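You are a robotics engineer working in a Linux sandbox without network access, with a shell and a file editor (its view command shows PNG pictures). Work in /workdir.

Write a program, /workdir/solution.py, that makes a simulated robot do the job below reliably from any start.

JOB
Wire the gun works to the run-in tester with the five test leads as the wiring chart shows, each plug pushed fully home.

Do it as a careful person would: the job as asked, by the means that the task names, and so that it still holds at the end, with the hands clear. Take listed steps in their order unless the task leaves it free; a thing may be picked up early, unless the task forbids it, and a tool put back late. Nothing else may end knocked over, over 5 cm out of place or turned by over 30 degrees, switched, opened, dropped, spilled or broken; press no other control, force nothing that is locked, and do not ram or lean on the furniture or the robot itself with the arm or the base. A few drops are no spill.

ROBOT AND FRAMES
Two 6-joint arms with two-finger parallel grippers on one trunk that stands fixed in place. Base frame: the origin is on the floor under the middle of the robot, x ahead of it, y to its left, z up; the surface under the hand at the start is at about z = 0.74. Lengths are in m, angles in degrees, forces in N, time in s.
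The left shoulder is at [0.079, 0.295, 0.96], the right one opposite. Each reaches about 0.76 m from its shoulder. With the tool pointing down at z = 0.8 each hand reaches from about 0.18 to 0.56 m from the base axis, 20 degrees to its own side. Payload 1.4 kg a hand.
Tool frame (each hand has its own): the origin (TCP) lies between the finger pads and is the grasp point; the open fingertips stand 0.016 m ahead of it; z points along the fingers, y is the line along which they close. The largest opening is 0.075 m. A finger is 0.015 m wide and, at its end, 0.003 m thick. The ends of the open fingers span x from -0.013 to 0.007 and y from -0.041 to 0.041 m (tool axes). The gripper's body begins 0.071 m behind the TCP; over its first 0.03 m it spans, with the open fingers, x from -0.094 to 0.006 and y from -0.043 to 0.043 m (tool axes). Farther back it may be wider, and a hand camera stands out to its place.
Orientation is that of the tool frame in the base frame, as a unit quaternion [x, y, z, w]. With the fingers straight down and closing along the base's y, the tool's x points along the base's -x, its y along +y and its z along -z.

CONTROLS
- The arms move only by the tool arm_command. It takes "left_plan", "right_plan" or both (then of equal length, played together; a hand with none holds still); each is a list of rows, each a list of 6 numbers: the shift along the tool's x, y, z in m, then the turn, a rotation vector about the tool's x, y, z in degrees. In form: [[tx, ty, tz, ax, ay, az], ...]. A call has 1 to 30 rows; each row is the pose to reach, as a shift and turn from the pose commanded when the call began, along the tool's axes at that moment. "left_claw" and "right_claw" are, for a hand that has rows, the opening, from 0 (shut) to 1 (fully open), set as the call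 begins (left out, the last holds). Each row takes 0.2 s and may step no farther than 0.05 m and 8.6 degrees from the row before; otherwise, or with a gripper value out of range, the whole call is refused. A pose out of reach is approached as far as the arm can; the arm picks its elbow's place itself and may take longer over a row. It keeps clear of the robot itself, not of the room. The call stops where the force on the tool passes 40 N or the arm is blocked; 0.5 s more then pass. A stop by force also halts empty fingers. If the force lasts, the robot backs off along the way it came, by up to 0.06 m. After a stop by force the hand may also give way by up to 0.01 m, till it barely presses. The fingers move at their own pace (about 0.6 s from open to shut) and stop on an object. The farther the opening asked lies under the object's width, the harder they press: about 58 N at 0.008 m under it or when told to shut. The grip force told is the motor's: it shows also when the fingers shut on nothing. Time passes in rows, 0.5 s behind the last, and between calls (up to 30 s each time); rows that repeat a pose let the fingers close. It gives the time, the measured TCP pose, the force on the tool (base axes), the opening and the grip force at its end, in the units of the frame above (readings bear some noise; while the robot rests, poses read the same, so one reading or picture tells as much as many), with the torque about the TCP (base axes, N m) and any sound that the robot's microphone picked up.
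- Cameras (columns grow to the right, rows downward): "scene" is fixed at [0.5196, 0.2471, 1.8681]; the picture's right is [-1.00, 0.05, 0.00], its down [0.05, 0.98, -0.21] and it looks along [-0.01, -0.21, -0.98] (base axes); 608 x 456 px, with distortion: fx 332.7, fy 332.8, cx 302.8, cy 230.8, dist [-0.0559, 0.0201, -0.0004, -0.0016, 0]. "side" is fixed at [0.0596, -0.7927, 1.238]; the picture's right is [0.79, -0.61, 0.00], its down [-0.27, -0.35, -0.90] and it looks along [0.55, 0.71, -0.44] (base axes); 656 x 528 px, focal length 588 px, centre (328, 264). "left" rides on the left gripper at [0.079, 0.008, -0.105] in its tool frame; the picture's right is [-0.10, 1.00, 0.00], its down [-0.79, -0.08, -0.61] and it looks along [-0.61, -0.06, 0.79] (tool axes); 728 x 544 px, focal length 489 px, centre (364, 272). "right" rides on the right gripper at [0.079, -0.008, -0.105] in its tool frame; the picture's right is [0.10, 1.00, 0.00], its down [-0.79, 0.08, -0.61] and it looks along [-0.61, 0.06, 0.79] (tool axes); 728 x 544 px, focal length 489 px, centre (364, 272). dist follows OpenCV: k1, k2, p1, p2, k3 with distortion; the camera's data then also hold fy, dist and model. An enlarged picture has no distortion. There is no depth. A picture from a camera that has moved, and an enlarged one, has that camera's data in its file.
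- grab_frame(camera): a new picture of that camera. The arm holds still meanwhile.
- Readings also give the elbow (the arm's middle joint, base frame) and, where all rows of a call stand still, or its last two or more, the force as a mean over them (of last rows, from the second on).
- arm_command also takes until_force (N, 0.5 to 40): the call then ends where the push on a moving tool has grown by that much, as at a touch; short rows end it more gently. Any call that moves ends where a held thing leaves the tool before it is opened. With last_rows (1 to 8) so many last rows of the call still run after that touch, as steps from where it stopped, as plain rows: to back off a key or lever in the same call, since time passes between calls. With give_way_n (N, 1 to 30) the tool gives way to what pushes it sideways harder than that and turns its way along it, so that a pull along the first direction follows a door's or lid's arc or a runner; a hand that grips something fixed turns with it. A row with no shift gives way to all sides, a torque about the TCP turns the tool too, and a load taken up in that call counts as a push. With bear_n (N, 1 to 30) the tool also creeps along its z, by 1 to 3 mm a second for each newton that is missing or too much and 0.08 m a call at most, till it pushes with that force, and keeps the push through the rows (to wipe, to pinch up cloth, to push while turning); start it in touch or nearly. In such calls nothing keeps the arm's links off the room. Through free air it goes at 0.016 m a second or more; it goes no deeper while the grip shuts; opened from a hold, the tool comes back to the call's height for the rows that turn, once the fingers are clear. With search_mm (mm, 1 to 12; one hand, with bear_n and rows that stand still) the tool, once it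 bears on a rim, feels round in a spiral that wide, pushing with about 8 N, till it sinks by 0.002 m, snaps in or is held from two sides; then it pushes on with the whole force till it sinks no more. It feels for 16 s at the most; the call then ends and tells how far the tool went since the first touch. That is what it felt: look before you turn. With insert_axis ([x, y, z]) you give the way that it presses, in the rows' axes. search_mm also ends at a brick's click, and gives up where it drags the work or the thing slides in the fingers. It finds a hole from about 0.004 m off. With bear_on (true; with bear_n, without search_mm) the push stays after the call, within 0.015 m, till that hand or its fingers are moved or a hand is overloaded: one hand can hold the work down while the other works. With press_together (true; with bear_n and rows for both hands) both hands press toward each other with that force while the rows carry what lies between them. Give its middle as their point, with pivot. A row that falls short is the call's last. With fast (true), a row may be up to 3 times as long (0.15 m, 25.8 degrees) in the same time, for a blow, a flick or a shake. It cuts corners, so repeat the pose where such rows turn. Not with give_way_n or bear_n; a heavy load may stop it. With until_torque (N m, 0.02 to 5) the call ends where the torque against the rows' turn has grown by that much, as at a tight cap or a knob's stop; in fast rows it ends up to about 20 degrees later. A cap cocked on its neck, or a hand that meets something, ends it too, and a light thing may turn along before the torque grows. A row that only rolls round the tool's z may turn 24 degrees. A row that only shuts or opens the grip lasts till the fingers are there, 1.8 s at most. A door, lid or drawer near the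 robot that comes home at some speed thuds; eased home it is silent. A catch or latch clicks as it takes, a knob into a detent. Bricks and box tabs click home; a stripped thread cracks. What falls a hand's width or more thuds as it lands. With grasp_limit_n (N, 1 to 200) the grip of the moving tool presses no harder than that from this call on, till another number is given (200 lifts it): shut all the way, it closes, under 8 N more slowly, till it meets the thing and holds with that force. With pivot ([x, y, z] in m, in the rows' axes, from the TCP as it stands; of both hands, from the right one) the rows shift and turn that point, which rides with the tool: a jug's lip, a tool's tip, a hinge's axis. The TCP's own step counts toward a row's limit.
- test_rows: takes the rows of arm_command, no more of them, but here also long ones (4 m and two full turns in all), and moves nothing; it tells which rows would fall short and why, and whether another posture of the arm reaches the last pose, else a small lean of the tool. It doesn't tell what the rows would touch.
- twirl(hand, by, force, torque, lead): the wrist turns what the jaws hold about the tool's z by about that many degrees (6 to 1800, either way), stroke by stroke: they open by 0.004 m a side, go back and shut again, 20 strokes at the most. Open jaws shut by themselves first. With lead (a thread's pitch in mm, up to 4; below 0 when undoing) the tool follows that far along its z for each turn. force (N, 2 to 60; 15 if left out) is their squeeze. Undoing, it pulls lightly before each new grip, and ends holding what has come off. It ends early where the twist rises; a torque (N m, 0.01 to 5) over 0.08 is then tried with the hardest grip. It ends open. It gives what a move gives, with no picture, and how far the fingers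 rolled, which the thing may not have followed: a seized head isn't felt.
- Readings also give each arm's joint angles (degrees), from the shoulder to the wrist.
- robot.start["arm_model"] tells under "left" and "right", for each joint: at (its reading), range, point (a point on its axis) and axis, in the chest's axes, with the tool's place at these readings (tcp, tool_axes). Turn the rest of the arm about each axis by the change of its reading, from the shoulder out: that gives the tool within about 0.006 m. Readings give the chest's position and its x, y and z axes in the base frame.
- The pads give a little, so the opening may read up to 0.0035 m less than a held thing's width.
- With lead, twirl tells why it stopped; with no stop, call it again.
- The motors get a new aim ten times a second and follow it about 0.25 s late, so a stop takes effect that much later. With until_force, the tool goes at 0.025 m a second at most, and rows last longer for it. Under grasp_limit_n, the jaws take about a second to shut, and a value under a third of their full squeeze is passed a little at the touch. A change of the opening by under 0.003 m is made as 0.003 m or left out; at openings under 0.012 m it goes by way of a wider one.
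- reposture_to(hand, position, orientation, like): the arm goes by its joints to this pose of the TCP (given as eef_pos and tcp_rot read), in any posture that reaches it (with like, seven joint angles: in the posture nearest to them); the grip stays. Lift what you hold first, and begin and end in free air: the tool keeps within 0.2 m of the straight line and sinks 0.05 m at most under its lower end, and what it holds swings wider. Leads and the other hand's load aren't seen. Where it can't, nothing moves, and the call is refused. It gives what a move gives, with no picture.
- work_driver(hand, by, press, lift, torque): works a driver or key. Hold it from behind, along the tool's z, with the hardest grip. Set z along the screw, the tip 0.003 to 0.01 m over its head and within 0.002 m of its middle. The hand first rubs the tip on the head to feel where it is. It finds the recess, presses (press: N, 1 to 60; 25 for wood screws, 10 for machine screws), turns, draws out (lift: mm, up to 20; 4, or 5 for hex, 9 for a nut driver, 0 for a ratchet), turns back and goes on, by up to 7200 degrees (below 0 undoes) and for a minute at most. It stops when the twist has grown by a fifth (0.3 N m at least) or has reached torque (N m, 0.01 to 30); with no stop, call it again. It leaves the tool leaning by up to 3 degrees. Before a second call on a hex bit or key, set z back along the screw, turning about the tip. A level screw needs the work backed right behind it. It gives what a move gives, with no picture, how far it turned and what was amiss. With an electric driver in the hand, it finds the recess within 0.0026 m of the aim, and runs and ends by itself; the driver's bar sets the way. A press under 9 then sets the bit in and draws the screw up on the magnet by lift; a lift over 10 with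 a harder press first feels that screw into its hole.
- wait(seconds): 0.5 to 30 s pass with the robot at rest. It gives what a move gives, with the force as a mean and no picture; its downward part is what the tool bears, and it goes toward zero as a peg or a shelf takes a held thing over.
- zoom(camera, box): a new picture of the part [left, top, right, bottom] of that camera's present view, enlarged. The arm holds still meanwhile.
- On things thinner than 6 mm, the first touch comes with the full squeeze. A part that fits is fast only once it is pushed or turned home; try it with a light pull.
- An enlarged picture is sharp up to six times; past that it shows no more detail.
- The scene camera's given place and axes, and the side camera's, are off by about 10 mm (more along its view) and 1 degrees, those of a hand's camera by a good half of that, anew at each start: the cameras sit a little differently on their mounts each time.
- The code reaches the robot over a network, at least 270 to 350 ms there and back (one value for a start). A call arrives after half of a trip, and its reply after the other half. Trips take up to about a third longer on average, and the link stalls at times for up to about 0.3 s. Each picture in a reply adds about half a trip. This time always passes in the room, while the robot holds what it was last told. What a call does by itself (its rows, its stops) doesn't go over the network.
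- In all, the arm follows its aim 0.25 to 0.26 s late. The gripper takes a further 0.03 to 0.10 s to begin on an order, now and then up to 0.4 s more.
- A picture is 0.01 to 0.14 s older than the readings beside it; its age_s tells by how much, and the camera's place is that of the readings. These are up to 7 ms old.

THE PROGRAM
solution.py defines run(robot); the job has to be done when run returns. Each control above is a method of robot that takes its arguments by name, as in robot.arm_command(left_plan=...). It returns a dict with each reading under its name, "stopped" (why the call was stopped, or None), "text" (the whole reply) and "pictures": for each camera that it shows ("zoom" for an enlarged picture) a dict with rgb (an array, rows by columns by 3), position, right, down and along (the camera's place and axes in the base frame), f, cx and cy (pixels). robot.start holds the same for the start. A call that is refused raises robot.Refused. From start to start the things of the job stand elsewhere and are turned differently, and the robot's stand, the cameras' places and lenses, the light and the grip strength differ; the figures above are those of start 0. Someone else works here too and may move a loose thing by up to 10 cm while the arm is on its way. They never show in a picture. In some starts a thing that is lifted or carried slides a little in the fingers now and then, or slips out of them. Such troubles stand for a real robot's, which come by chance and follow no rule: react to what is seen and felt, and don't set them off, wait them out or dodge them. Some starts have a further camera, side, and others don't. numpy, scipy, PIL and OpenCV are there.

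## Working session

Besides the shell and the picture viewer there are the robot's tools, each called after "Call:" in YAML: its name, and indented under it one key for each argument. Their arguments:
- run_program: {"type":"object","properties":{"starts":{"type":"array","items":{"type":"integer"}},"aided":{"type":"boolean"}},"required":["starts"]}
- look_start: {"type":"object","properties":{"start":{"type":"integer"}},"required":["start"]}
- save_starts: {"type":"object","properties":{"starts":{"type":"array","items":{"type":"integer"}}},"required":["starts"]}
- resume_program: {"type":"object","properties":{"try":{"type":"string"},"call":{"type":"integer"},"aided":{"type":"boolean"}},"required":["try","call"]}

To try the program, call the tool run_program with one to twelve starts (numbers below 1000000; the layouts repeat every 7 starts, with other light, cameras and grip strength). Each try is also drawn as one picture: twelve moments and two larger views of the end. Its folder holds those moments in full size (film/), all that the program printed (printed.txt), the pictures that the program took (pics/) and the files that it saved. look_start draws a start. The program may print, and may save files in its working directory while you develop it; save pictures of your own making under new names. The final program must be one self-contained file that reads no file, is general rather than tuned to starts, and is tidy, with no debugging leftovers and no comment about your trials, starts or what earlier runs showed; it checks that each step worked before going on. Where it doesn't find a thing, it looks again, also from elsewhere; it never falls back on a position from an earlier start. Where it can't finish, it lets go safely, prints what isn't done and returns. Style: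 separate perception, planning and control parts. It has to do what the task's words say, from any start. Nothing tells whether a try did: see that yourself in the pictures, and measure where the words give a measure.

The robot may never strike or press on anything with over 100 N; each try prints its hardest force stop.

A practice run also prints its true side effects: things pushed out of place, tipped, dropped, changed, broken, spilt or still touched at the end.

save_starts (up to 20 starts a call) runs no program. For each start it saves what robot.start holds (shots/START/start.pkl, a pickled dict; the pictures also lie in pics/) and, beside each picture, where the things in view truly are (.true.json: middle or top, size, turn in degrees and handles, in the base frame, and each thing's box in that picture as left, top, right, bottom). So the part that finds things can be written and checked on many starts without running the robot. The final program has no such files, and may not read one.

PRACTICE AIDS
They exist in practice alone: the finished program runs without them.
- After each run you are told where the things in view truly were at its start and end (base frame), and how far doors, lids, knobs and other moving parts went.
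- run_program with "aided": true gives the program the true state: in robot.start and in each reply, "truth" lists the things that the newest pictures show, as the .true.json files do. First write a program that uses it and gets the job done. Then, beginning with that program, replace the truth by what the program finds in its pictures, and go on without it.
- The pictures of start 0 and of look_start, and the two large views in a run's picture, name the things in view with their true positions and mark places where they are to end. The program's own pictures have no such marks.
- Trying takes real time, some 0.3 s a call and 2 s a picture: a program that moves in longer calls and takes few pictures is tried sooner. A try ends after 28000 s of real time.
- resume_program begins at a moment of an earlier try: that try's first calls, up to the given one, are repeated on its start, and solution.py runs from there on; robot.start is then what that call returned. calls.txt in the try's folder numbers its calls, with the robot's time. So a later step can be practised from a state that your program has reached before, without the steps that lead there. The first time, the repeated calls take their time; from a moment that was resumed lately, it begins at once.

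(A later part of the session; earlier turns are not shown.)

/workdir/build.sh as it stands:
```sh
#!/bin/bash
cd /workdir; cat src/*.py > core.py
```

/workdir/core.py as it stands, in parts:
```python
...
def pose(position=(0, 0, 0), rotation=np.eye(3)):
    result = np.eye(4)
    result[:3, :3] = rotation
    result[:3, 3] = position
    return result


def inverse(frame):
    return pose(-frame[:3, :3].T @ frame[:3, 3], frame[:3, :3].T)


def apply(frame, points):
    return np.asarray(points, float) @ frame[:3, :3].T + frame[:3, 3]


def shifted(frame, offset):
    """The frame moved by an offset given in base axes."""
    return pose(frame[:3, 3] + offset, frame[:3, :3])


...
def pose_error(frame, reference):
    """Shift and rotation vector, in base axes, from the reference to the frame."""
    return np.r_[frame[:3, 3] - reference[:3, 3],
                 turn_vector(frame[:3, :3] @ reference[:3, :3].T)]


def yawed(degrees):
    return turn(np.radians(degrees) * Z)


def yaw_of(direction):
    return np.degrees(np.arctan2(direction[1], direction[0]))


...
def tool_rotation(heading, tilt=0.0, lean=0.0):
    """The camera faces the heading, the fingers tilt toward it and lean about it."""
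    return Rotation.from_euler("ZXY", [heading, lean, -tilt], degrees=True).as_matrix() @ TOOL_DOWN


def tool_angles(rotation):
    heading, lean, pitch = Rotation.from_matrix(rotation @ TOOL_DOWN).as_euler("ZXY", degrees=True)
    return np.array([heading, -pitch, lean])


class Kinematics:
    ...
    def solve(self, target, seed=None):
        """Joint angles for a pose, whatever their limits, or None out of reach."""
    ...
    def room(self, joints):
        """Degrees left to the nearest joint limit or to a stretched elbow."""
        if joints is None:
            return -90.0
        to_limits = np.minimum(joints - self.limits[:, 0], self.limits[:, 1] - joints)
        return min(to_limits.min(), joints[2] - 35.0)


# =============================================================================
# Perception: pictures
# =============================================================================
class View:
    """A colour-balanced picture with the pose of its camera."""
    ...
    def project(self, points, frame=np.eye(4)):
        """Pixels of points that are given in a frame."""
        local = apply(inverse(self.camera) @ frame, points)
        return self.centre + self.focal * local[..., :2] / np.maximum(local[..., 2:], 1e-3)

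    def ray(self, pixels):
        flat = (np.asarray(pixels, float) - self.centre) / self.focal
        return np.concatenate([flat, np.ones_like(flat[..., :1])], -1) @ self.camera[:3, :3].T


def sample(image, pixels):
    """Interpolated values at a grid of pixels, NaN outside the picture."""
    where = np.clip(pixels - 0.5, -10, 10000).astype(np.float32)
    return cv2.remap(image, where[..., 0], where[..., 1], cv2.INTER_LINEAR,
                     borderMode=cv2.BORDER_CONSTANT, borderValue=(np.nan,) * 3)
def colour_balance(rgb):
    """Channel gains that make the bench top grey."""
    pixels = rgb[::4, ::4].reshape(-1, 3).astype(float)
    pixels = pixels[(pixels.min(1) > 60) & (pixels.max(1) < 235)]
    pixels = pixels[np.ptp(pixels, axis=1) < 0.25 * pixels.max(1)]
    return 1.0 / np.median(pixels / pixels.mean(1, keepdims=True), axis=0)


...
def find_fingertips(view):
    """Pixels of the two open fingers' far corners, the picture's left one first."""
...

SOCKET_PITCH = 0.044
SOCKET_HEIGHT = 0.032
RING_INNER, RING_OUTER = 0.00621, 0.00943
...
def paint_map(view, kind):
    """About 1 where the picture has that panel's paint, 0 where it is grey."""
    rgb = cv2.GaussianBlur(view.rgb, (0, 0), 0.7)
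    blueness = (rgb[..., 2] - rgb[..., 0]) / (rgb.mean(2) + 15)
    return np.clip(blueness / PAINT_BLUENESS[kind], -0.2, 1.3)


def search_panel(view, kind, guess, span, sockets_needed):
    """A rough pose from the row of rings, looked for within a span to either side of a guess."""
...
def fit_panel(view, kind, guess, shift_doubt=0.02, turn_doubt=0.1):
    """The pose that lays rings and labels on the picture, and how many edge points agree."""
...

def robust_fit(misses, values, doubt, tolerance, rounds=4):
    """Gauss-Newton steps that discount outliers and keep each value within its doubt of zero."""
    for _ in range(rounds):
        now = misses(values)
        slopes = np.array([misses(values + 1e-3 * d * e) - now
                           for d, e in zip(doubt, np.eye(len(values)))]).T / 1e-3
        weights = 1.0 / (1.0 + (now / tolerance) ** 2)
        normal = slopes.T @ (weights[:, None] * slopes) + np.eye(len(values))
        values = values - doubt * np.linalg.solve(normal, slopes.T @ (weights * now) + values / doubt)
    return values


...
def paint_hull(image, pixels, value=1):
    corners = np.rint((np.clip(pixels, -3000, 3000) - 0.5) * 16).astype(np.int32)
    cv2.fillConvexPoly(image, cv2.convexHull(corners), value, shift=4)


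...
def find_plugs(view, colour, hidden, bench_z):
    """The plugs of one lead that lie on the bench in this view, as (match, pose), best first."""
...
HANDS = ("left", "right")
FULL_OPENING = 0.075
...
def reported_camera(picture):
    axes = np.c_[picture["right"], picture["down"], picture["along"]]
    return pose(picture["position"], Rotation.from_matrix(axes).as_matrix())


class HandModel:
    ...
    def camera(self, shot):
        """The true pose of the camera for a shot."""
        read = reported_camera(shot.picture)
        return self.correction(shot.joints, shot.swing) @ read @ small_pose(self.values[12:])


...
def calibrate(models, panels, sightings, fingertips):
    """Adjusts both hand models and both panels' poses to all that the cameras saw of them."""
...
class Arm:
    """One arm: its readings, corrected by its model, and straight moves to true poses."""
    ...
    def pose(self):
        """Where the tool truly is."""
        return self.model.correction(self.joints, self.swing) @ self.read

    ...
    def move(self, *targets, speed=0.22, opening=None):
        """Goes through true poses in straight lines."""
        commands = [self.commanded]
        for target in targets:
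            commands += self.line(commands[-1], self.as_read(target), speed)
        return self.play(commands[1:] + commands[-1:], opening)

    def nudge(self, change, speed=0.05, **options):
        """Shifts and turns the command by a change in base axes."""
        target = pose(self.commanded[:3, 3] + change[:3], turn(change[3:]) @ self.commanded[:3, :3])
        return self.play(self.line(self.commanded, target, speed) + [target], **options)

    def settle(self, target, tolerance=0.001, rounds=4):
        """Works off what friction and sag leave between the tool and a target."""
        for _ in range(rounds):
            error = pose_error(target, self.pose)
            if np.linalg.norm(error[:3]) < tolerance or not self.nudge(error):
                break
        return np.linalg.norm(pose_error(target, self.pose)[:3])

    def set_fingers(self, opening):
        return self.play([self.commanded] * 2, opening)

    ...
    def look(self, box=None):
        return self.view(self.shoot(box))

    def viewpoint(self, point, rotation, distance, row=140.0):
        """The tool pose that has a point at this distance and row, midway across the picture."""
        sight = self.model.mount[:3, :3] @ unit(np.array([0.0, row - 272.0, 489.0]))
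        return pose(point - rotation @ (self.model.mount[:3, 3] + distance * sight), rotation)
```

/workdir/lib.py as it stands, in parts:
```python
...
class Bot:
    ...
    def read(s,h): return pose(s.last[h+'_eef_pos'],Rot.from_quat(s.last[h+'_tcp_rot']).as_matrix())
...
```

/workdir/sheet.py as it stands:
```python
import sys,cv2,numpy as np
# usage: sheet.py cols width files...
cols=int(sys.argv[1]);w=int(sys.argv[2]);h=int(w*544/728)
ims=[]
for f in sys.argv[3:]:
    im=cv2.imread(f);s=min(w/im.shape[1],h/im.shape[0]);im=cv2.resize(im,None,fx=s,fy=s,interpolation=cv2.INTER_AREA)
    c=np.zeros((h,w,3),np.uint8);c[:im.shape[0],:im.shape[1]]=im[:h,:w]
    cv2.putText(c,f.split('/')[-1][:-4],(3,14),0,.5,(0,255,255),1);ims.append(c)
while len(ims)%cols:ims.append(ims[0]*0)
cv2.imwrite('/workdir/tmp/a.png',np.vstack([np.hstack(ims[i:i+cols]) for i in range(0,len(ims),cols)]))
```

```bash
cd /workdir && export OMP_NUM_THREADS=1 && python3 - <<'E'
import re
s=open('src/b_panels.py').read()
s=s.replace('''        return np.concatenate([flat, np.ones_like(flat[..., :1])], -1) @ self.camera[:3, :3].T
''','''        return np.concatenate([flat, np.ones_like(flat[..., :1])], -1) @ self.camera[:3, :3].T

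    def on_level(self, pixels, height):
        """Where the pixels' rays come down to a height; far away where they do not."""
        rays = self.ray(pixels)
        return self.camera[:3, 3] + rays * (height - self.camera[2, 3]) / np.minimum(rays[..., 2:], -1e-3)
''')
s=s.replace('''def robust_fit(''','''def sight_panel(view, kind, guess, span=0.05):
    """The panel's pose where it shows clearly near a guess, else None."""
    rough = search_panel(view, kind, guess, span, 4)
    panel, agreeing = (None, 0) if rough is None else fit_panel(view, kind, rough)
    return panel if agreeing > 230 else None


def locate_panel(view, kind):
    """The panel's pose without a guess, from the foot of a large patch of its paint."""
    paint = cv2.morphologyEx(np.uint8(paint_map(view, kind) > 0.55), cv2.MORPH_OPEN, np.ones((7, 7)))
    _, parts, stats, _ = cv2.connectedComponentsWithStats(paint)
    for part in 1 + np.argsort(-stats[1:, cv2.CC_STAT_AREA])[:3]:
        ground = view.on_level(np.argwhere(parts == part)[:, ::-1], NOMINAL_BENCH_Z)
        foot = ground[ground[:, 0] < np.percentile(ground[:, 0], 2) + 0.025]
        guess = pose([foot[:, 0].min(), np.median(foot[:, 1]), NOMINAL_BENCH_Z + SOCKET_HEIGHT])
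        panel = sight_panel(view, kind, guess, 0.1) if np.linalg.norm(guess[:2, 3]) < 0.9 else None
        if panel is not None:
            return panel
    return None


def robust_fit(''')
s=s.replace('SOCKET_PITCH = 0.044\n','NOMINAL_BENCH_Z = 0.74\nSOCKET_PITCH = 0.044\n')
open('src/b_panels.py','w').write(s)
E
cat > src/i_survey.py <<'E'

# =============================================================================
# Control: getting to know the bench
# =============================================================================

OWN_PANEL = {"left": "tester", "right": "gun works"}
OWN_VIEWS = ((0, 25, 0, 0.22), (0, 5, 0, 0.25), (50, 20, 0, 0.26), (50, 35, -20, 0.26), (0, 38, -20, 0.25),
             (-30, 30, 25, 0.27), (-65, 35, 0, 0.30), (-55, 15, 0, 0.27))
ACROSS_VIEWS = ((-45, 25, -5, 0.29), (-25, 30, -15, 0.26), (0, 30, -35, 0.25), (15, 10, -30, 0.27))


class Unfinished(Exception):
    """A step that cannot be carried through."""


def park(arm):
    arm.move(pose([0.28, arm.side * 0.40, 0.96], tool_rotation(0)))


def discover_panel(arm, kind):
    for x, y in ((0.40, 0.13), (0.33, 0.13), (0.40, 0.0), (0.40, 0.26), (0.40, -0.1), (0.30, 0.0)):
        arm.move(pose([x, arm.side * y, 0.93], tool_rotation(0, 25)), opening=FULL_OPENING)
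        shot = arm.shoot()
        arm.balance = colour_balance(shot.picture["rgb"])
        panel = locate_panel(arm.view(shot), kind)
        if panel is not None:
            return pose(panel[:3, 3], yawed(yaw_of(panel[:, 0])))
    raise Unfinished(f"the {kind} was not found")


def tour_panels(arm, panels):
    """Pictures of both panels from many postures, with the panels as the camera saw them."""
    shots, sightings = [], []
    for kind in sorted(panels, key=lambda kind: kind != OWN_PANEL[arm.hand]):
        for heading, tilt, lean, distance in OWN_VIEWS if kind == OWN_PANEL[arm.hand] else ACROSS_VIEWS:
            rotation = panels[kind][:3, :3] @ tool_rotation(arm.side * heading, tilt, arm.side * lean)
            target = arm.viewpoint(panels[kind][:3, 3], rotation, distance, row=130)
            if arm.kinematics.room(arm.kinematics.solve(target)) > 3:
                arm.move(target)
                shots.append((arm.shoot(), kind))
    arm.balance = np.median([colour_balance(shot.picture["rgb"]) for shot, _ in shots], axis=0)
    for shot, kind in shots:
        view = arm.view(shot)
        panel = sight_panel(view, kind, panels[kind])
        if panel is not None:
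            sightings.append((shot, kind, inverse(view.camera) @ panel))
    fingers = np.percentile([shot.picture["rgb"] for shot, _ in shots], 85, axis=0)
    fingertips = find_fingertips(View(dict(shots[0][0].picture, rgb=fingers), np.eye(4), 1.0))
    if len(sightings) < 5 or fingertips is None:
        raise Unfinished(f"the {arm.hand} camera could not be set against the panels")
    return sightings, (shots[0][0], fingertips)


def survey(arms):
    """Finds both panels and learns from them how each arm's readings are off."""
    panels, sightings, fingertips = {}, [], []
    park(arms["left"])
    for hand in ("right", "left"):
        panels[OWN_PANEL[hand]] = discover_panel(arms[hand], OWN_PANEL[hand])
        if hand == "right":
            park(arms[hand])
    for hand in HANDS:
        seen, tips = tour_panels(arms[hand], panels)
        sightings += seen
        fingertips.append(tips)
        park(arms[hand])
    calibrate({hand: arm.model for hand, arm in arms.items()}, panels, sightings, fingertips)
    return panels
E
./build.sh
cat > dev.py <<'E'
"""Development harness: logs calls, stores shots, saves and restores state."""
import pickle,os,time,re,traceback
import core
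from core import *
np.set_printoptions(precision=4,suppress=True,linewidth=200)
MM=np.array([1e3,1e3,1e3,57.3,57.3,57.3])
_log=None
def log(*a):
    global _log
    if _log is None:_log=open('log.txt','w')
    print(*a,file=_log,flush=True)
def load(f): return pickle.load(open(f,'rb'))
class Rec:
    def __init__(s,r,start=None):
        s.r=r;s.start=start or r.start;s.Refused=r.Refused;s.n=0;s.last=r.start;s.pics=0
    def __getattr__(s,name):
        def call(**kw):
            s.n+=1;rep=getattr(s.r,name)(**kw)
            if 'time_s' in rep and 'left_eef_pos' in rep: s.last=rep
            if rep.get('truth'): s.truth=rep['truth']
            return rep
        return call
_play=Arm.play
def play(s,commands,opening=None,**o):
    ok=_play(s,commands,opening,**o);r=s.robot.last;P=s.pose;e=pose_error(s.read,commands[-1])*MM
    log(f"  c{s.robot.n} t={r['time_s']} {s.hand[0]} n={len(commands)} {P[:3,3]} {tool_angles(P[:3,:3]).round(1)} e={e.round(1)} F={s.force} gap={s.gap} g={r[s.hand+'_grip_force']} {o or ''}"+('' if ok and not o else ' || '+r['text'][:330].split('time_s')[0].replace('\n',' ')))
    return ok
Arm.play=play
_shoot=Arm.shoot
def shoot(s,box=None):
    shot=_shoot(s,box);k=s.robot.pics;s.robot.pics+=1
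    pickle.dump(dict(shot=shot,camera=s.model.camera(shot),tool=s.pose,mount=s.model.mount,balance=s.balance,truth=getattr(s.robot,'truth',None)),open(f'p{k:03d}.pkl','wb'))
    cv2.imwrite(f'p{k:03d}.jpg',shot.picture['rgb'][:,:,::-1]);log(f'  c{s.robot.n} picture {k}')
    return shot
Arm.shoot=shoot
def fixed(rec,cam,point=None,w=200):
    if point is None: p=rec.grab_frame(camera=cam)['pictures'][cam]
    else:
        p=rec.start['pictures'][cam];u,v=View(p,reported_camera(p),1).project(point);H,W=p['rgb'].shape[:2];h=w*H/W
        u=np.clip(u,w/2,W-w/2);v=np.clip(v,h/2,H-h/2);p=rec.zoom(camera=cam,box=[int(u-w/2),int(v-h/2),int(u+w/2),int(v+h/2)])['pictures']['zoom']
    k=rec.pics;rec.pics+=1;cv2.imwrite(f'p{k:03d}.jpg',p['rgb'][:,:,::-1]);log(f'  c{rec.n} picture {k} {cam}')
def save(name,rec,arms,**more):
    st={h:{k:v for k,v in vars(a).items() if k!='robot'} for h,a in arms.items()}
    pickle.dump((rec.n,rec.start,st,more),open(name+'.state','wb'));log(f'STATE {name} at call {rec.n}')
def restore(robot,f):
    n,start,st,more=load(f);rec=Rec(robot,start);rec.n=n;arms={}
    for h in HANDS:
        a=arms[h]=Arm.__new__(Arm);vars(a).update(st[h]);a.robot=rec
    return rec,arms,more
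def vload(f):
    d=load(f);return View(d['shot'].picture,d['camera'],d['balance']),d
E
cat > solution.py <<'E'
import sys; sys.path.insert(0,'/workdir')
from dev import *
def run(robot):
    rec=Rec(robot);arms={h:Arm(rec,h) for h in HANDS}
    _c=core.calibrate
    def cal(m,p,s,f):
        r=_c(m,p,s,f);print('sightings',len(s),'miss',round(r,2),{k:(B[:3,3],round(yaw_of(B[:,0]),2)) for k,B in p.items()});pickle.dump((s,f),open('sightings.pkl','wb'))
    core.calibrate=cal
    panels=survey(arms)
    save('survey',rec,arms,panels=panels);print('calls',rec.n)
E
```

```text
(no output)
```

Call:
run_program:
  starts: [0,1,2,3,4,5,6]
  aided: true

```text
start 0: the program ran to its end; ended at 94 s after 56 calls; force stops 0; side effects: none; picture: runs/006_start0/film.png
truly, at the start (base frame, m): brown test lead middle [0.541, -0.326, 0.743]; brown plug middle [0.388, -0.349, 0.747], turned 36.0 degrees; brown plug middle [0.388, -0.301, 0.747], turned 40.0 degrees; blue test lead middle [0.532, 0.314, 0.749]; blue plug middle [0.389, 0.269, 0.747], turned 49.0 degrees; blue plug middle [0.378, 0.316, 0.747], turned 11.0 degrees; green test lead middle [0.62, 0.291, 0.743]; green plug middle [0.465, 0.284, 0.747], turned 59.0 degrees; green plug middle [0.471, 0.332, 0.747], turned 52.0 degrees; red test lead middle [0.546, -0.43, 0.743]; red plug middle [0.392, -0.436, 0.747], turned -27.0 degrees; red plug middle [0.397, -0.388, 0.747], turned -69.0 degrees; yellow test lead middle [0.63, 0.448, 0.743]; yellow plug middle [0.48, 0.416, 0.747], turned 3.0 degrees; yellow plug middle [0.477, 0.464, 0.747], turned -59.0 degrees; wiring chart middle [0.692, 0.004, 0.907], turned -89.0 degrees
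truly, at the end (base frame, m): brown test lead middle [0.541, -0.326, 0.743]; brown plug middle [0.388, -0.349, 0.747], turned 36.0 degrees; brown plug middle [0.388, -0.301, 0.747], turned 40.0 degrees; blue test lead middle [0.532, 0.314, 0.749]; blue plug middle [0.389, 0.269, 0.747], turned 49.0 degrees; blue plug middle [0.378, 0.316, 0.747], turned 11.0 degrees; green test lead middle [0.62, 0.291, 0.743]; green plug middle [0.465, 0.284, 0.747], turned 59.0 degrees; green plug middle [0.471, 0.332, 0.747], turned 52.0 degrees; red test lead middle [0.546, -0.43, 0.743]; red plug middle [0.392, -0.436, 0.747], turned -27.0 degrees; red plug middle [0.397, -0.388, 0.747], turned -69.0 degrees; yellow test lead middle [0.63, 0.448, 0.743]; yellow plug middle [0.48, 0.416, 0.747], turned 3.0 degrees; yellow plug middle [0.477, 0.464, 0.747], turned -59.0 degrees
sightings 18 miss 0.42 {'gun works': (array([ 0.471 , -0.1515,  0.7726]), np.float64(0.21)), 'tester': (array([0.4693, 0.1288, 0.7725]), np.float64(0.15))}
calls 56

start 1: the program ran to its end; ended at 94 s after 56 calls; force stops 0; side effects: none; picture: runs/006_start1/film.png
truly, at the start (base frame, m): brown test lead middle [0.588, -0.315, 0.743]; brown plug middle [0.441, -0.362, 0.747], turned 45.0 degrees; brown plug middle [0.433, -0.315, 0.747], turned 49.0 degrees; blue test lead middle [0.534, 0.293, 0.743]; blue plug middle [0.43, 0.186, 0.747], turned -42.0 degrees; blue plug middle [0.429, 0.234, 0.747], turned -5.0 degrees; green test lead middle [0.581, 0.413, 0.743]; green plug middle [0.438, 0.356, 0.747], turned 50.0 degrees; green plug middle [0.427, 0.403, 0.747], turned 54.0 degrees; red test lead middle [0.526, -0.542, 0.743]; red plug middle [0.389, -0.473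, 0.747], turned 33.0 degrees; red plug middle [0.417, -0.434, 0.747], turned -72.0 degrees; yellow test lead middle [0.522, 0.527, 0.743]; yellow plug middle [0.381, 0.464, 0.747], turned 15.0 degrees; yellow plug middle [0.368, 0.51, 0.747], turned -47.0 degrees
truly, at the end (base frame, m): brown test lead middle [0.588, -0.315, 0.743]; brown plug middle [0.441, -0.362, 0.747], turned 45.0 degrees; brown plug middle [0.433, -0.315, 0.747], turned 49.0 degrees; blue test lead middle [0.534, 0.293, 0.743]; blue plug middle [0.43, 0.186, 0.747], turned -42.0 degrees; blue plug middle [0.429, 0.234, 0.747], turned -5.0 degrees; green test lead middle [0.581, 0.413, 0.743]; green plug middle [0.438, 0.356, 0.747], turned 50.0 degrees; green plug middle [0.427, 0.403, 0.747], turned 54.0 degrees; red test lead middle [0.526, -0.542, 0.743]; red plug middle [0.389, -0.473, 0.747], turned 33.0 degrees; red plug middle [0.417, -0.434, 0.747], turned -72.0 degrees; yellow test lead middle [0.522, 0.527, 0.743]; yellow plug middle [0.381, 0.464, 0.747], turned 15.0 degrees; yellow plug middle [0.368, 0.51, 0.747], turned -47.0 degrees
sightings 17 miss 0.36 {'gun works': (array([ 0.478 , -0.1496,  0.7715]), np.float64(0.76)), 'tester': (array([0.4743, 0.1309, 0.772 ]), np.float64(0.8))}
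calls 56

start 2: the program ran to its end; ended at 95 s after 56 calls; force stops 0; side effects: none; picture: runs/006_start2/film.png
truly, at the start (base frame, m): brown test lead middle [0.493, -0.415, 0.744]; brown plug middle [0.361, -0.371, 0.747], turned -52.0 degrees; brown plug middle [0.384, -0.329, 0.747], turned -39.0 degrees; blue test lead middle [0.566, 0.3, 0.743]; blue plug middle [0.406, 0.311, 0.747], turned 83.0 degrees; blue plug middle [0.43, 0.356, 0.747], turned -10.0 degrees; green test lead middle [0.678, 0.343, 0.743]; green plug middle [0.529, 0.302, 0.747], turned 20.0 degrees; green plug middle [0.524, 0.36, 0.747], turned 68.0 degrees; red test lead middle [0.688, -0.357, 0.743]; red plug middle [0.572, -0.459, 0.747], turned 65.0 degrees; red plug middle [0.546, -0.419, 0.747], turned -137.0 degrees; yellow test lead middle [0.536, 0.412, 0.743]; yellow plug middle [0.381, 0.44, 0.747], turned -57.0 degrees; yellow plug middle [0.408, 0.48, 0.747], turned -9.0 degrees
truly, at the end (base frame, m): brown test lead middle [0.493, -0.415, 0.744]; brown plug middle [0.361, -0.371, 0.747], turned -52.0 degrees; brown plug middle [0.384, -0.329, 0.747], turned -39.0 degrees; blue test lead middle [0.566, 0.3, 0.743]; blue plug middle [0.406, 0.311, 0.747], turned 83.0 degrees; blue plug middle [0.43, 0.356, 0.747], turned -10.0 degrees; green test lead middle [0.678, 0.343, 0.743]; green plug middle [0.529, 0.302, 0.747], turned 20.0 degrees; green plug middle [0.524, 0.36, 0.747], turned 68.0 degrees; red test lead middle [0.688, -0.357, 0.743]; red plug middle [0.572, -0.459, 0.747], turned 65.0 degrees; red plug middle [0.546, -0.419, 0.747], turned -137.0 degrees; yellow test lead middle [0.536, 0.412, 0.743]; yellow plug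 middle [0.381, 0.44, 0.747], turned -57.0 degrees; yellow plug middle [0.408, 0.48, 0.747], turned -9.0 degrees
sightings 18 miss 0.35 {'gun works': (array([ 0.4667, -0.1632,  0.7747]), np.float64(-1.21)), 'tester': (array([0.4725, 0.1168, 0.7736]), np.float64(-1.23))}
calls 56

start 3: the program ran to its end; ended at 91 s after 56 calls; force stops 0; side effects: none; picture: runs/006_start3/film.png
truly, at the start (base frame, m): brown test lead middle [0.571, -0.321, 0.743]; brown plug middle [0.42, -0.353, 0.747], turned 39.0 degrees; brown plug middle [0.418, -0.305, 0.747], turned 43.0 degrees; blue test lead middle [0.571, 0.308, 0.743]; blue plug middle [0.418, 0.323, 0.747], turned 7.0 degrees; blue plug middle [0.43, 0.37, 0.747], turned 64.0 degrees; green test lead middle [0.68, 0.399, 0.744]; green plug middle [0.527, 0.371, 0.747], turned 114.0 degrees; green plug middle [0.528, 0.419, 0.747], turned 18.0 degrees; red test lead middle [0.656, -0.408, 0.743]; red plug middle [0.532, -0.5, 0.747], turned 7.0 degrees; red plug middle [0.51, -0.457, 0.747], turned -35.0 degrees; yellow test lead middle [0.616, 0.459, 0.743]; yellow plug middle [0.465, 0.484, 0.747], turned -25.0 degrees; yellow plug middle [0.478, 0.53, 0.747], turned -109.0 degrees
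truly, at the end (base frame, m): brown test lead middle [0.571, -0.321, 0.743]; brown plug middle [0.42, -0.353, 0.747], turned 39.0 degrees; brown plug middle [0.418, -0.305, 0.747], turned 43.0 degrees; blue test lead middle [0.571, 0.308, 0.743]; blue plug middle [0.418, 0.323, 0.747], turned 7.0 degrees; blue plug middle [0.43, 0.37, 0.747], turned 64.0 degrees; green test lead middle [0.68, 0.399, 0.744]; green plug middle [0.527, 0.371, 0.747], turned 114.0 degrees; green plug middle [0.528, 0.419, 0.747], turned 18.0 degrees; red test lead middle [0.656, -0.408, 0.743]; red plug middle [0.532, -0.5, 0.747], turned 7.0 degrees; red plug middle [0.51, -0.457, 0.747], turned -35.0 degrees; yellow test lead middle [0.616, 0.459, 0.743]; yellow plug middle [0.465, 0.484, 0.747], turned -25.0 degrees; yellow plug middle [0.478, 0.53, 0.747], turned -109.0 degrees
sightings 20 miss 0.32 {'gun works': (array([ 0.4684, -0.1579,  0.7725]), np.float64(-0.39)), 'tester': (array([0.4703, 0.122 , 0.7723]), np.float64(-0.41))}
calls 56

start 4: the program ran to its end; ended at 91 s after 56 calls; force stops 0; side effects: none; picture: runs/006_start4/film.png
truly, at the start (base frame, m): brown test lead middle [0.572, -0.324, 0.743]; brown plug middle [0.429, -0.337, 0.747], turned -23.0 degrees; brown plug middle [0.418, -0.29, 0.747], turned 113.0 degrees; blue test lead middle [0.535, 0.282, 0.744]; blue plug middle [0.379, 0.269, 0.747], turned -128.0 degrees; blue plug middle [0.401, 0.312, 0.747], turned -3.0 degrees; green test lead middle [0.557, 0.35, 0.743]; green plug middle [0.407, 0.385, 0.747], turned 26.0 degrees; green plug middle [0.425, 0.43, 0.747], turned 19.0 degrees; red test lead middle [0.587, -0.445, 0.743]; red plug middle [0.442, -0.499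, 0.747], turned -9.0 degrees; red plug middle [0.433, -0.452, 0.747], turned -51.0 degrees; yellow test lead middle [0.622, 0.45, 0.743]; yellow plug middle [0.485, 0.521, 0.747], turned -36.0 degrees; yellow plug middle [0.513, 0.56, 0.747], turned -99.0 degrees
truly, at the end (base frame, m): brown test lead middle [0.572, -0.324, 0.743]; brown plug middle [0.429, -0.337, 0.747], turned -23.0 degrees; brown plug middle [0.418, -0.29, 0.747], turned 113.0 degrees; blue test lead middle [0.535, 0.282, 0.744]; blue plug middle [0.379, 0.269, 0.747], turned -128.0 degrees; blue plug middle [0.401, 0.312, 0.747], turned -3.0 degrees; green test lead middle [0.557, 0.35, 0.743]; green plug middle [0.407, 0.385, 0.747], turned 26.0 degrees; green plug middle [0.425, 0.43, 0.747], turned 19.0 degrees; red test lead middle [0.587, -0.445, 0.743]; red plug middle [0.442, -0.499, 0.747], turned -9.0 degrees; red plug middle [0.433, -0.452, 0.747], turned -51.0 degrees; yellow test lead middle [0.622, 0.45, 0.743]; yellow plug middle [0.485, 0.521, 0.747], turned -36.0 degrees; yellow plug middle [0.513, 0.56, 0.747], turned -99.0 degrees
sightings 20 miss 0.34 {'gun works': (array([ 0.473 , -0.155 ,  0.7726]), np.float64(-0.28)), 'tester': (array([0.4747, 0.1249, 0.7719]), np.float64(-0.33))}
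calls 56

start 5: the program ran to its end; ended at 92 s after 56 calls; force stops 0; side effects: none; picture: runs/006_start5/film.png
truly, at the start (base frame, m): brown test lead middle [0.557, -0.385, 0.743]; brown plug middle [0.406, -0.357, 0.747], turned 65.0 degrees; brown plug middle [0.421, -0.313, 0.747], turned 83.0 degrees; blue test lead middle [0.538, 0.199, 0.773]; blue plug middle [0.413, 0.241, 0.747], turned 74.0 degrees; blue plug middle [0.435, 0.284, 0.747], turned -42.0 degrees; green test lead middle [0.638, 0.323, 0.743]; green plug middle [0.484, 0.333, 0.747], turned 24.0 degrees; green plug middle [0.495, 0.38, 0.747], turned 28.0 degrees; red test lead middle [0.604, -0.435, 0.743]; red plug middle [0.459, -0.489, 0.747], turned 170.0 degrees; red plug middle [0.451, -0.443, 0.747], turned -6.0 degrees; yellow test lead middle [0.522, 0.546, 0.743]; yellow plug middle [0.377, 0.493, 0.747], turned 11.0 degrees; yellow plug middle [0.368, 0.54, 0.747], turned -51.0 degrees
truly, at the end (base frame, m): brown test lead middle [0.557, -0.385, 0.743]; brown plug middle [0.406, -0.357, 0.747], turned 65.0 degrees; brown plug middle [0.421, -0.313, 0.747], turned 83.0 degrees; blue test lead middle [0.538, 0.199, 0.773]; blue plug middle [0.413, 0.241, 0.747], turned 74.0 degrees; blue plug middle [0.435, 0.284, 0.747], turned -42.0 degrees; green test lead middle [0.638, 0.323, 0.743]; green plug middle [0.484, 0.333, 0.747], turned 24.0 degrees; green plug middle [0.495, 0.38, 0.747], turned 28.0 degrees; red test lead middle [0.604, -0.435, 0.743]; red plug middle [0.459, -0.489, 0.747], turned 170.0 degrees; red plug middle [0.451, -0.443, 0.747], turned -6.0 degrees; yellow test lead middle [0.522, 0.546, 0.743]; yellow plug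 middle [0.377, 0.493, 0.747], turned 11.0 degrees; yellow plug middle [0.368, 0.54, 0.747], turned -51.0 degrees
sightings 16 miss 0.46 {'gun works': (array([ 0.4713, -0.1445,  0.775 ]), np.float64(1.67)), 'tester': (array([0.4631, 0.1359, 0.7752]), np.float64(1.68))}
calls 56

start 6: the program ran to its end; ended at 91 s after 56 calls; force stops 0; side effects: none; picture: runs/006_start6/film.png
truly, at the start (base frame, m): brown test lead middle [0.644, -0.363, 0.743]; brown plug middle [0.49, -0.355, 0.747], turned 46.0 degrees; brown plug middle [0.5, -0.308, 0.747], turned 166.0 degrees; blue test lead middle [0.517, 0.29, 0.743]; blue plug middle [0.419, 0.177, 0.747], turned -52.0 degrees; blue plug middle [0.42, 0.225, 0.747], turned -1.0 degrees; green test lead middle [0.553, 0.428, 0.743]; green plug middle [0.435, 0.329, 0.747], turned 36.0 degrees; green plug middle [0.409, 0.37, 0.747], turned -156.0 degrees; red test lead middle [0.513, -0.281, 0.773]; red plug middle [0.381, -0.337, 0.747], turned 53.0 degrees; red plug middle [0.375, -0.29, 0.747], turned 70.0 degrees; yellow test lead middle [0.544, 0.536, 0.743]; yellow plug middle [0.398, 0.483, 0.747], turned -152.0 degrees; yellow plug middle [0.39, 0.531, 0.747], turned -32.0 degrees; wiring chart middle [0.678, 0.004, 0.907], turned -95.0 degrees
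truly, at the end (base frame, m): brown test lead middle [0.644, -0.363, 0.743]; brown plug middle [0.49, -0.355, 0.747], turned 46.0 degrees; brown plug middle [0.5, -0.308, 0.747], turned 166.0 degrees; blue test lead middle [0.517, 0.29, 0.743]; blue plug middle [0.419, 0.177, 0.747], turned -52.0 degrees; blue plug middle [0.42, 0.225, 0.747], turned -1.0 degrees; green test lead middle [0.553, 0.428, 0.743]; green plug middle [0.435, 0.329, 0.747], turned 36.0 degrees; green plug middle [0.409, 0.37, 0.747], turned -156.0 degrees; red test lead middle [0.513, -0.281, 0.773]; red plug middle [0.381, -0.337, 0.747], turned 53.0 degrees; red plug middle [0.375, -0.29, 0.747], turned 70.0 degrees; yellow test lead middle [0.544, 0.536, 0.743]; yellow plug middle [0.398, 0.483, 0.747], turned -152.0 degrees; yellow plug middle [0.39, 0.531, 0.747], turned -32.0 degrees
sightings 19 miss 0.39 {'gun works': (array([ 0.4692, -0.1572,  0.7731]), np.float64(-0.54)), 'tester': (array([0.4719, 0.1231, 0.773 ]), np.float64(-0.67))}
calls 56
```

```bash
cd /workdir && export OMP_NUM_THREADS=1 && cat > ex.py <<'E'
from dev import *
def box_corners(lo,hi): return np.array([[x,y,z] for x in(lo[0],hi[0]) for y in(lo[1],hi[1]) for z in(lo[2],hi[2])])
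def hidden(v,panels):
    rgb=cv2.GaussianBlur(v.rgb,(0,0),1)
    m=np.uint8((rgb.max(2)<60)&(np.ptp(rgb,axis=2)<14))
    for k,B in panels.items():
        c=box_corners((0,-.119,-.032),(.1 if k=='tester' else .03,.119,.035))
        if (apply(inverse(v.camera)@B,c)[:,2]>.02).all(): paint_hull(m,v.project(c,B))
    return m>0
def grip(reverse,tilt,front=None):
    t=np.radians(tilt);low=.015*np.cos(t)+.006*np.sin(t)
    return pose([-(front or (.014 if reverse else .027)),0,low-.0055],tool_rotation(180*reverse,tilt))
def bench(panels): return np.mean([B[2,3] for B in panels.values()])-.032
def pick(arm,panels,colour,guess,G):
    T=guess@G
    arm.move(shifted(T,[0,0,.055]),opening=.04)
    v=arm.look();r=find_plugs(v,colour,hidden(v,panels),bench(panels))
    s,P=min(r,key=lambda a:np.linalg.norm(a[1][:3,3]-guess[:3,3]));log('plug',s,P[:3,3],yaw_of(P[:,0]))
    T=P@G
    arm.move(shifted(T,[0,0,.02]),opening=.034);arm.settle(shifted(T,[0,0,.02]),.002,2)
    arm.look()
    arm.nudge(pose_error(T,arm.pose));arm.settle(T,.0012,3);arm.look()
    arm.set_fingers(0);arm.look()
    return P,inverse(arm.pose)@P
E
cat > solution.py <<'E'
import sys; sys.path.insert(0,'/workdir')
from ex import *
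def run(robot):
    rec,arms,m=restore(robot,'/workdir/runs/006_start0/survey.state');panels=m['panels'];L,R=arms['left'],arms['right']
    z=bench(panels)+.007
    P,H=pick(L,panels,'yellow',pose([.454,.419,z],yawed(183)),grip(1,0))
    log('in hand',H)
    L.move(shifted(L.pose,[0,0,.05]));L.look()
    Q=pose([.32,.36,z],yawed(-90));T=Q@inverse(H)
    L.move(shifted(T,[0,0,.05]));fixed(rec,'scene',[.45,.35,.75],220)
    L.move(shifted(T,[0,0,.01]));L.settle(shifted(T,[0,0,.001]),.0015,3);L.look()
    L.set_fingers(.034);L.look()
    L.move(shifted(L.pose,[0,0,.06]));L.look();fixed(rec,'scene',[.45,.35,.75],220)
    save('staged',rec,arms,panels=panels)
    P,H=pick(L,panels,'yellow',Q,grip(0,33))
    log('in hand',H)
    L.move(shifted(L.pose,[0,0,.06]));L.look()
    save('held',rec,arms,panels=panels,H=H)
    S=panels['tester']@pose(SOCKET_OFFSETS[4]*Y)
    L.move(S@pose([-.04,0,.05])@inverse(H));L.look()
    T=S@pose([-.022,0,0])@inverse(H)
    L.move(T);L.settle(T);L.look()
    R.move(R.viewpoint(S[:3,3]+[-.02,0,0],tool_rotation(70,30),.22,100),opening=.075);v=R.look()
    u=v.project(S[:3,3]+[-.02,0,0]);R.look([u[0]-120,max(u[1]-90,0),u[0]+120,max(u[1]-90,0)+180])
    fixed(rec,'scene',[.45,.2,.75],250)
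    save('standoff',rec,arms,panels=panels,H=H)
E
```

```text
(no output)
```

Call:
resume_program:
  try: "006_start0"
  call: 56
  aided: true

```text
start 0: the program ran to its end; ended at 206 s after 59 calls; force stops 1, the hardest at 40 N; side effects: none; picture: runs/007_start0/film.png
truly, at the start (base frame, m): brown test lead middle [0.541, -0.326, 0.743]; brown plug middle [0.388, -0.349, 0.747], turned 36.0 degrees; brown plug middle [0.388, -0.301, 0.747], turned 40.0 degrees; blue test lead middle [0.532, 0.314, 0.749]; blue plug middle [0.389, 0.269, 0.747], turned 49.0 degrees; blue plug middle [0.378, 0.316, 0.747], turned 11.0 degrees; green test lead middle [0.62, 0.291, 0.743]; green plug middle [0.465, 0.284, 0.747], turned 59.0 degrees; green plug middle [0.471, 0.332, 0.747], turned 52.0 degrees; red test lead middle [0.546, -0.43, 0.743]; red plug middle [0.392, -0.436, 0.747], turned -27.0 degrees; red plug middle [0.397, -0.388, 0.747], turned -69.0 degrees; yellow test lead middle [0.63, 0.448, 0.743]; yellow plug middle [0.48, 0.416, 0.747], turned 3.0 degrees; yellow plug middle [0.477, 0.464, 0.747], turned -59.0 degrees; wiring chart middle [0.692, 0.004, 0.907], turned -89.0 degrees
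truly, at the end (base frame, m): brown test lead middle [0.541, -0.326, 0.743]; brown plug middle [0.388, -0.349, 0.747], turned 36.0 degrees; brown plug middle [0.388, -0.301, 0.747], turned 40.0 degrees; blue test lead middle [0.533, 0.313, 0.749]; blue plug middle [0.389, 0.269, 0.747], turned 13.0 degrees; blue plug middle [0.378, 0.316, 0.747], turned -25.0 degrees; green test lead middle [0.62, 0.291, 0.743]; green plug middle [0.465, 0.284, 0.747], turned 57.0 degrees; green plug middle [0.471, 0.332, 0.747], turned 65.0 degrees; red test lead middle [0.546, -0.43, 0.743]; red plug middle [0.392, -0.436, 0.747], turned -27.0 degrees; red plug middle [0.397, -0.388, 0.747], turned -69.0 degrees; yellow test lead middle [0.499, 0.409, 0.743]; yellow plug middle [0.318, 0.332, 0.747], turned -12.0 degrees; yellow plug middle [0.397, 0.521, 0.747], turned -61.0 degrees; wiring chart middle [0.692, 0.004, 0.907], turned -89.0 degrees
```

```bash
cd /workdir/runs/007_start0 && cat log.txt && python3 ../../sheet.py 5 400 p0*.jpg
```

```text
  c57 t=96.4 l n=8 [0.467  0.4211 0.8134] [3.  0.7 0.1] e=[-0.2  0.4  1.5  0.1 -0.8 -0.1] F=[-5.5 -0.5  0.1] gap=0.0399 g=0.0 
  c58 picture 0
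plug 0.9158255956090914 [0.4524 0.4185 0.7475] -176.15312127956028
  c59 t=99.1 l n=3 [0.4659 0.4194 0.7798] [3.9 0.1 0.1] e=[ 0.3 -1.   2.8  0.1 -0.2 -0. ] F=[0.5 0.8 0.3] gap=0.034 g=0.1 
  c60 t=100.5 l n=3 [0.4656 0.4195 0.776 ] [ 3.9 -0.3 -0.2] e=[-0.5 -0.7  1.7 -0.1  0.1  0.1] F=[-4.3 -1.1  0.4] gap=0.034 g=0.0 
  c61 picture 1
  c62 t=102.8 l n=4 [0.4671 0.4196 0.7577] [3.9 0.3 0. ] e=[ 0.5 -0.5  2.4 -0.1 -0.2  0.1] F=[-0.7 -0.1  0.7] gap=0.034 g=0.1 
  c63 picture 2
  c64 t=104.7 l n=2 [0.467  0.4197 0.756 ] [3.9 0.4 0. ] e=[ 0.4 -0.4  0.7 -0.1 -0.3  0.1] F=[ 1.8 -0.7  1.9] gap=0.0129 g=58.0 
  c65 picture 3
in hand [[ 1.      0.0012 -0.0065  0.0147]
 [ 0.0012 -1.      0.0004 -0.0002]
 [-0.0065 -0.0004 -1.      0.0084]
 [ 0.      0.      0.      1.    ]]
  c66 t=106.9 l n=4 [0.4655 0.4192 0.8006] [4. 0. 0.] e=[-1.  -0.8 -5.5 -0.1  0.3  0. ] F=[ 1.   0.5 -1.3] gap=0.0129 g=57.9 
  c67 picture 4
  c68 t=111.1 l n=14 [0.3188 0.3726 0.8049] [89.6  0.   0.6] e=[-0.9 -1.8 -1.2 -0.4  0.5 -0.4] F=[ 1.7  0.5 -1.4] gap=0.0131 g=58.4 
  c69 picture 5 scene
  c70 t=113.2 l n=3 [0.3193 0.3738 0.7669] [89.7  0.4 -0.1] e=[-0.3 -0.6  0.9 -0.  -0.2 -0.3] F=[ 0.7 -1.  -0.4] gap=0.0129 g=58.2 
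  c71 t=114.6 l n=3 [0.3185 0.3738 0.7586] [90.1  0.1  0.4] e=[-1.6 -1.4  2.4 -0.3  0.2 -0.3] F=[-2.  -0.3  3.6] gap=0.0129 g=58.1 
  c72 t=116.1 l n=3 [0.3187 0.3741 0.7586] [90.1  0.1  0.4] e=[-2.7 -1.9  4.1 -0.6  0.6 -0.3] F=[-0.2  0.1  4.7] gap=0.0129 g=58.3 
  c73 t=117.5 l n=3 [0.3188 0.3742 0.7585] [90.2  0.   0.4] e=[-3.8 -2.4  5.6 -0.9  1.  -0.1] F=[-0.1 -0.3  6.6] gap=0.0129 g=57.8 
  c74 picture 6
  c75 t=119.5 l n=2 [0.3239 0.3765 0.7569] [90.1  0.9 -1.2] e=[ 1.5 -0.4  4.3 -0.  -0.6 -0.4] F=[-0.3  1.1  3.1] gap=0.034 g=0.3 
  c76 picture 7
  c77 t=121.7 l n=4 [0.3226 0.3756 0.8133] [90.1  0.7 -0.9] e=[-1.  -1.  -3.7 -0.3  0.2 -0. ] F=[-0.2 -0.6 -1.6] gap=0.034 g=0.0 
  c78 picture 8
  c79 picture 9 scene
STATE staged at call 79
  c81 t=130.2 l n=30 [0.3199 0.3846 0.8125] [-87.1  32.2  -0. ] e=[ 0.2 -2.1 -0.1  0.7 -0.   3. ] F=[0.2 0.1 0.7] gap=0.0399 g=0.1 
  c82 picture 10
plug 0.9123166679531425 [0.3065 0.3661 0.7476] -153.43125715528146
  c83 t=132.2 l n=11 [0.3201 0.3844 0.812 ] [-87.2  32.1  -0.3] e=[-10.    7.1  35.8  -1.4  -0.3  66. ] F=[-1.3 -0.7  1.1] gap=0.034 g=0.0 
  c85 t=139.6 l n=39 [0.3268 0.3913 0.7908] [123.5  31.7   3.1] e=[-12.7  18.1  47.1  -0.6  -1.2 -17.2] F=[-0.5  0.7  2.9] gap=0.034 g=0.1 
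  c87 t=147.1 l n=38 [0.3291 0.3783 0.7788] [-89.   32.5  -1.5] e=[-15.5  20.5  49.4  -1.8  -1.6  47.5] F=[-0.7 -1.3  0. ] gap=0.034 g=0.1 
  c88 picture 11
  c90 t=155.0 l n=40 [0.3286 0.3831 0.7664] [121.3  31.2  -0.1] e=[-16.1  23.   56.5   0.6  -2.2 -38. ] F=[ 3.9 -1.  -1.2] gap=0.034 g=0.0 
  c92 t=162.2 l n=37 [0.3301 0.3744 0.7573] [-90.1  32.1  -0.6] e=[-17.9  21.3  57.2  -0.4  -2.6  25.5] F=[-1.3 -0.7  0.8] gap=0.034 g=0.1 
  c93 t=163.3 l n=11 [0.33   0.3741 0.7574] [-90.1  32.1  -0.6] e=[-18.4  16.9  56.7  -0.7  -1.8  88.7] F=[-1.2 -0.3  0.9] gap=0.034 g=0.0 
  c94 t=167.8 l n=40 [0.3258 0.3763 0.7558] [36.6 32.7  1.6] e=[-20.3  12.8  57.    2.1  -1.7 -82. ] F=[-1.   0.1  1.1] gap=0.034 g=0.0  || 
  c95 picture 12
  c96 t=169.8 l n=2 [0.3259 0.3765 0.7558] [36.6 32.7  1.6] e=[0.1 0.1 0.  0.  0.  0. ] F=[-0.9 -0.2  0.2] gap=0.0 g=44.2 
  c97 picture 13
in hand [[ 0.8317  0.1318 -0.5394  0.0228]
 [ 0.1746 -0.9842  0.0287  0.003 ]
 [-0.5271 -0.1181 -0.8416 -0.0047]
 [ 0.      0.      0.      1.    ]]
  c98 t=172.0 l n=4 [0.3232 0.3761 0.8138] [36.7 32.3  1.9] e=[-2.3 -0.9 -2.1 -0.1  0.4 -0. ] F=[ 0.5 -0.4 -1.4] gap=0.0 g=44.5 
  c99 picture 14
STATE held at call 99
  c101 t=179.4 l n=29 [0.3948 0.0838 0.8304] [-140.8   31.7    0.9] e=[-12.   42.8  -0.1   0.3   0.3  28.7] F=[-1.8  1.2 -0.6] gap=0.0 g=45.0 
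  c102 picture 15
  c103 t=181.1 l n=4 [0.3998 0.0842 0.8028] [-140.9   31.5    0.5] e=[-24.9  44.   21.9   0.8   0.3  28.7] F=[-7.   2.3  0. ] gap=0.0 g=44.7 
  c106 t=189.6 l n=44 [0.4331 0.0696 0.7871] [75.6 33.9  7. ] e=[-17.5  73.2  26.9   0.3  -0.1 -86.1] F=[-3.3  2.6 -0.2] gap=0.0 g=44.2 
  c108 t=197.4 l n=34 [0.4037 0.0736 0.7793] [-143.8   27.     3.4] e=[-38.1 106.8  27.2  -0.3   0.3 -59.6] F=[-2.3  0.3 -0.2] gap=0.0 g=44.7 
  c109 t=198.7 l n=7 [0.4034 0.0726 0.7793] [-144.    27.     2.9] e=[-61.1 138.3  25.7  -2.3  -4.8 -33.7] F=[ 0.9  0.3 -0.3] gap=0.0 g=44.7 
  c110 t=200.0 l n=7 [0.402  0.069  0.7797] [-144.7   26.7    3. ] e=[-84.9 167.   24.7  -3.9 -10.1  -8.3] F=[-1.4  1.1  0.5] gap=0.0 g=44.2 
  c111 picture 16
  c112 t=204.2 r n=15 [ 0.428  -0.0155  0.8705] [67.3 29.1 -0.2] e=[ -6.1 -16.3   8.8  -0.8   0.1  -2.7] F=[-2.8 -1.6  0.4] gap=0.075 g=0.1 
  c113 picture 17
  c114 picture 18
  c115 picture 19 scene
STATE standoff at call 115
```

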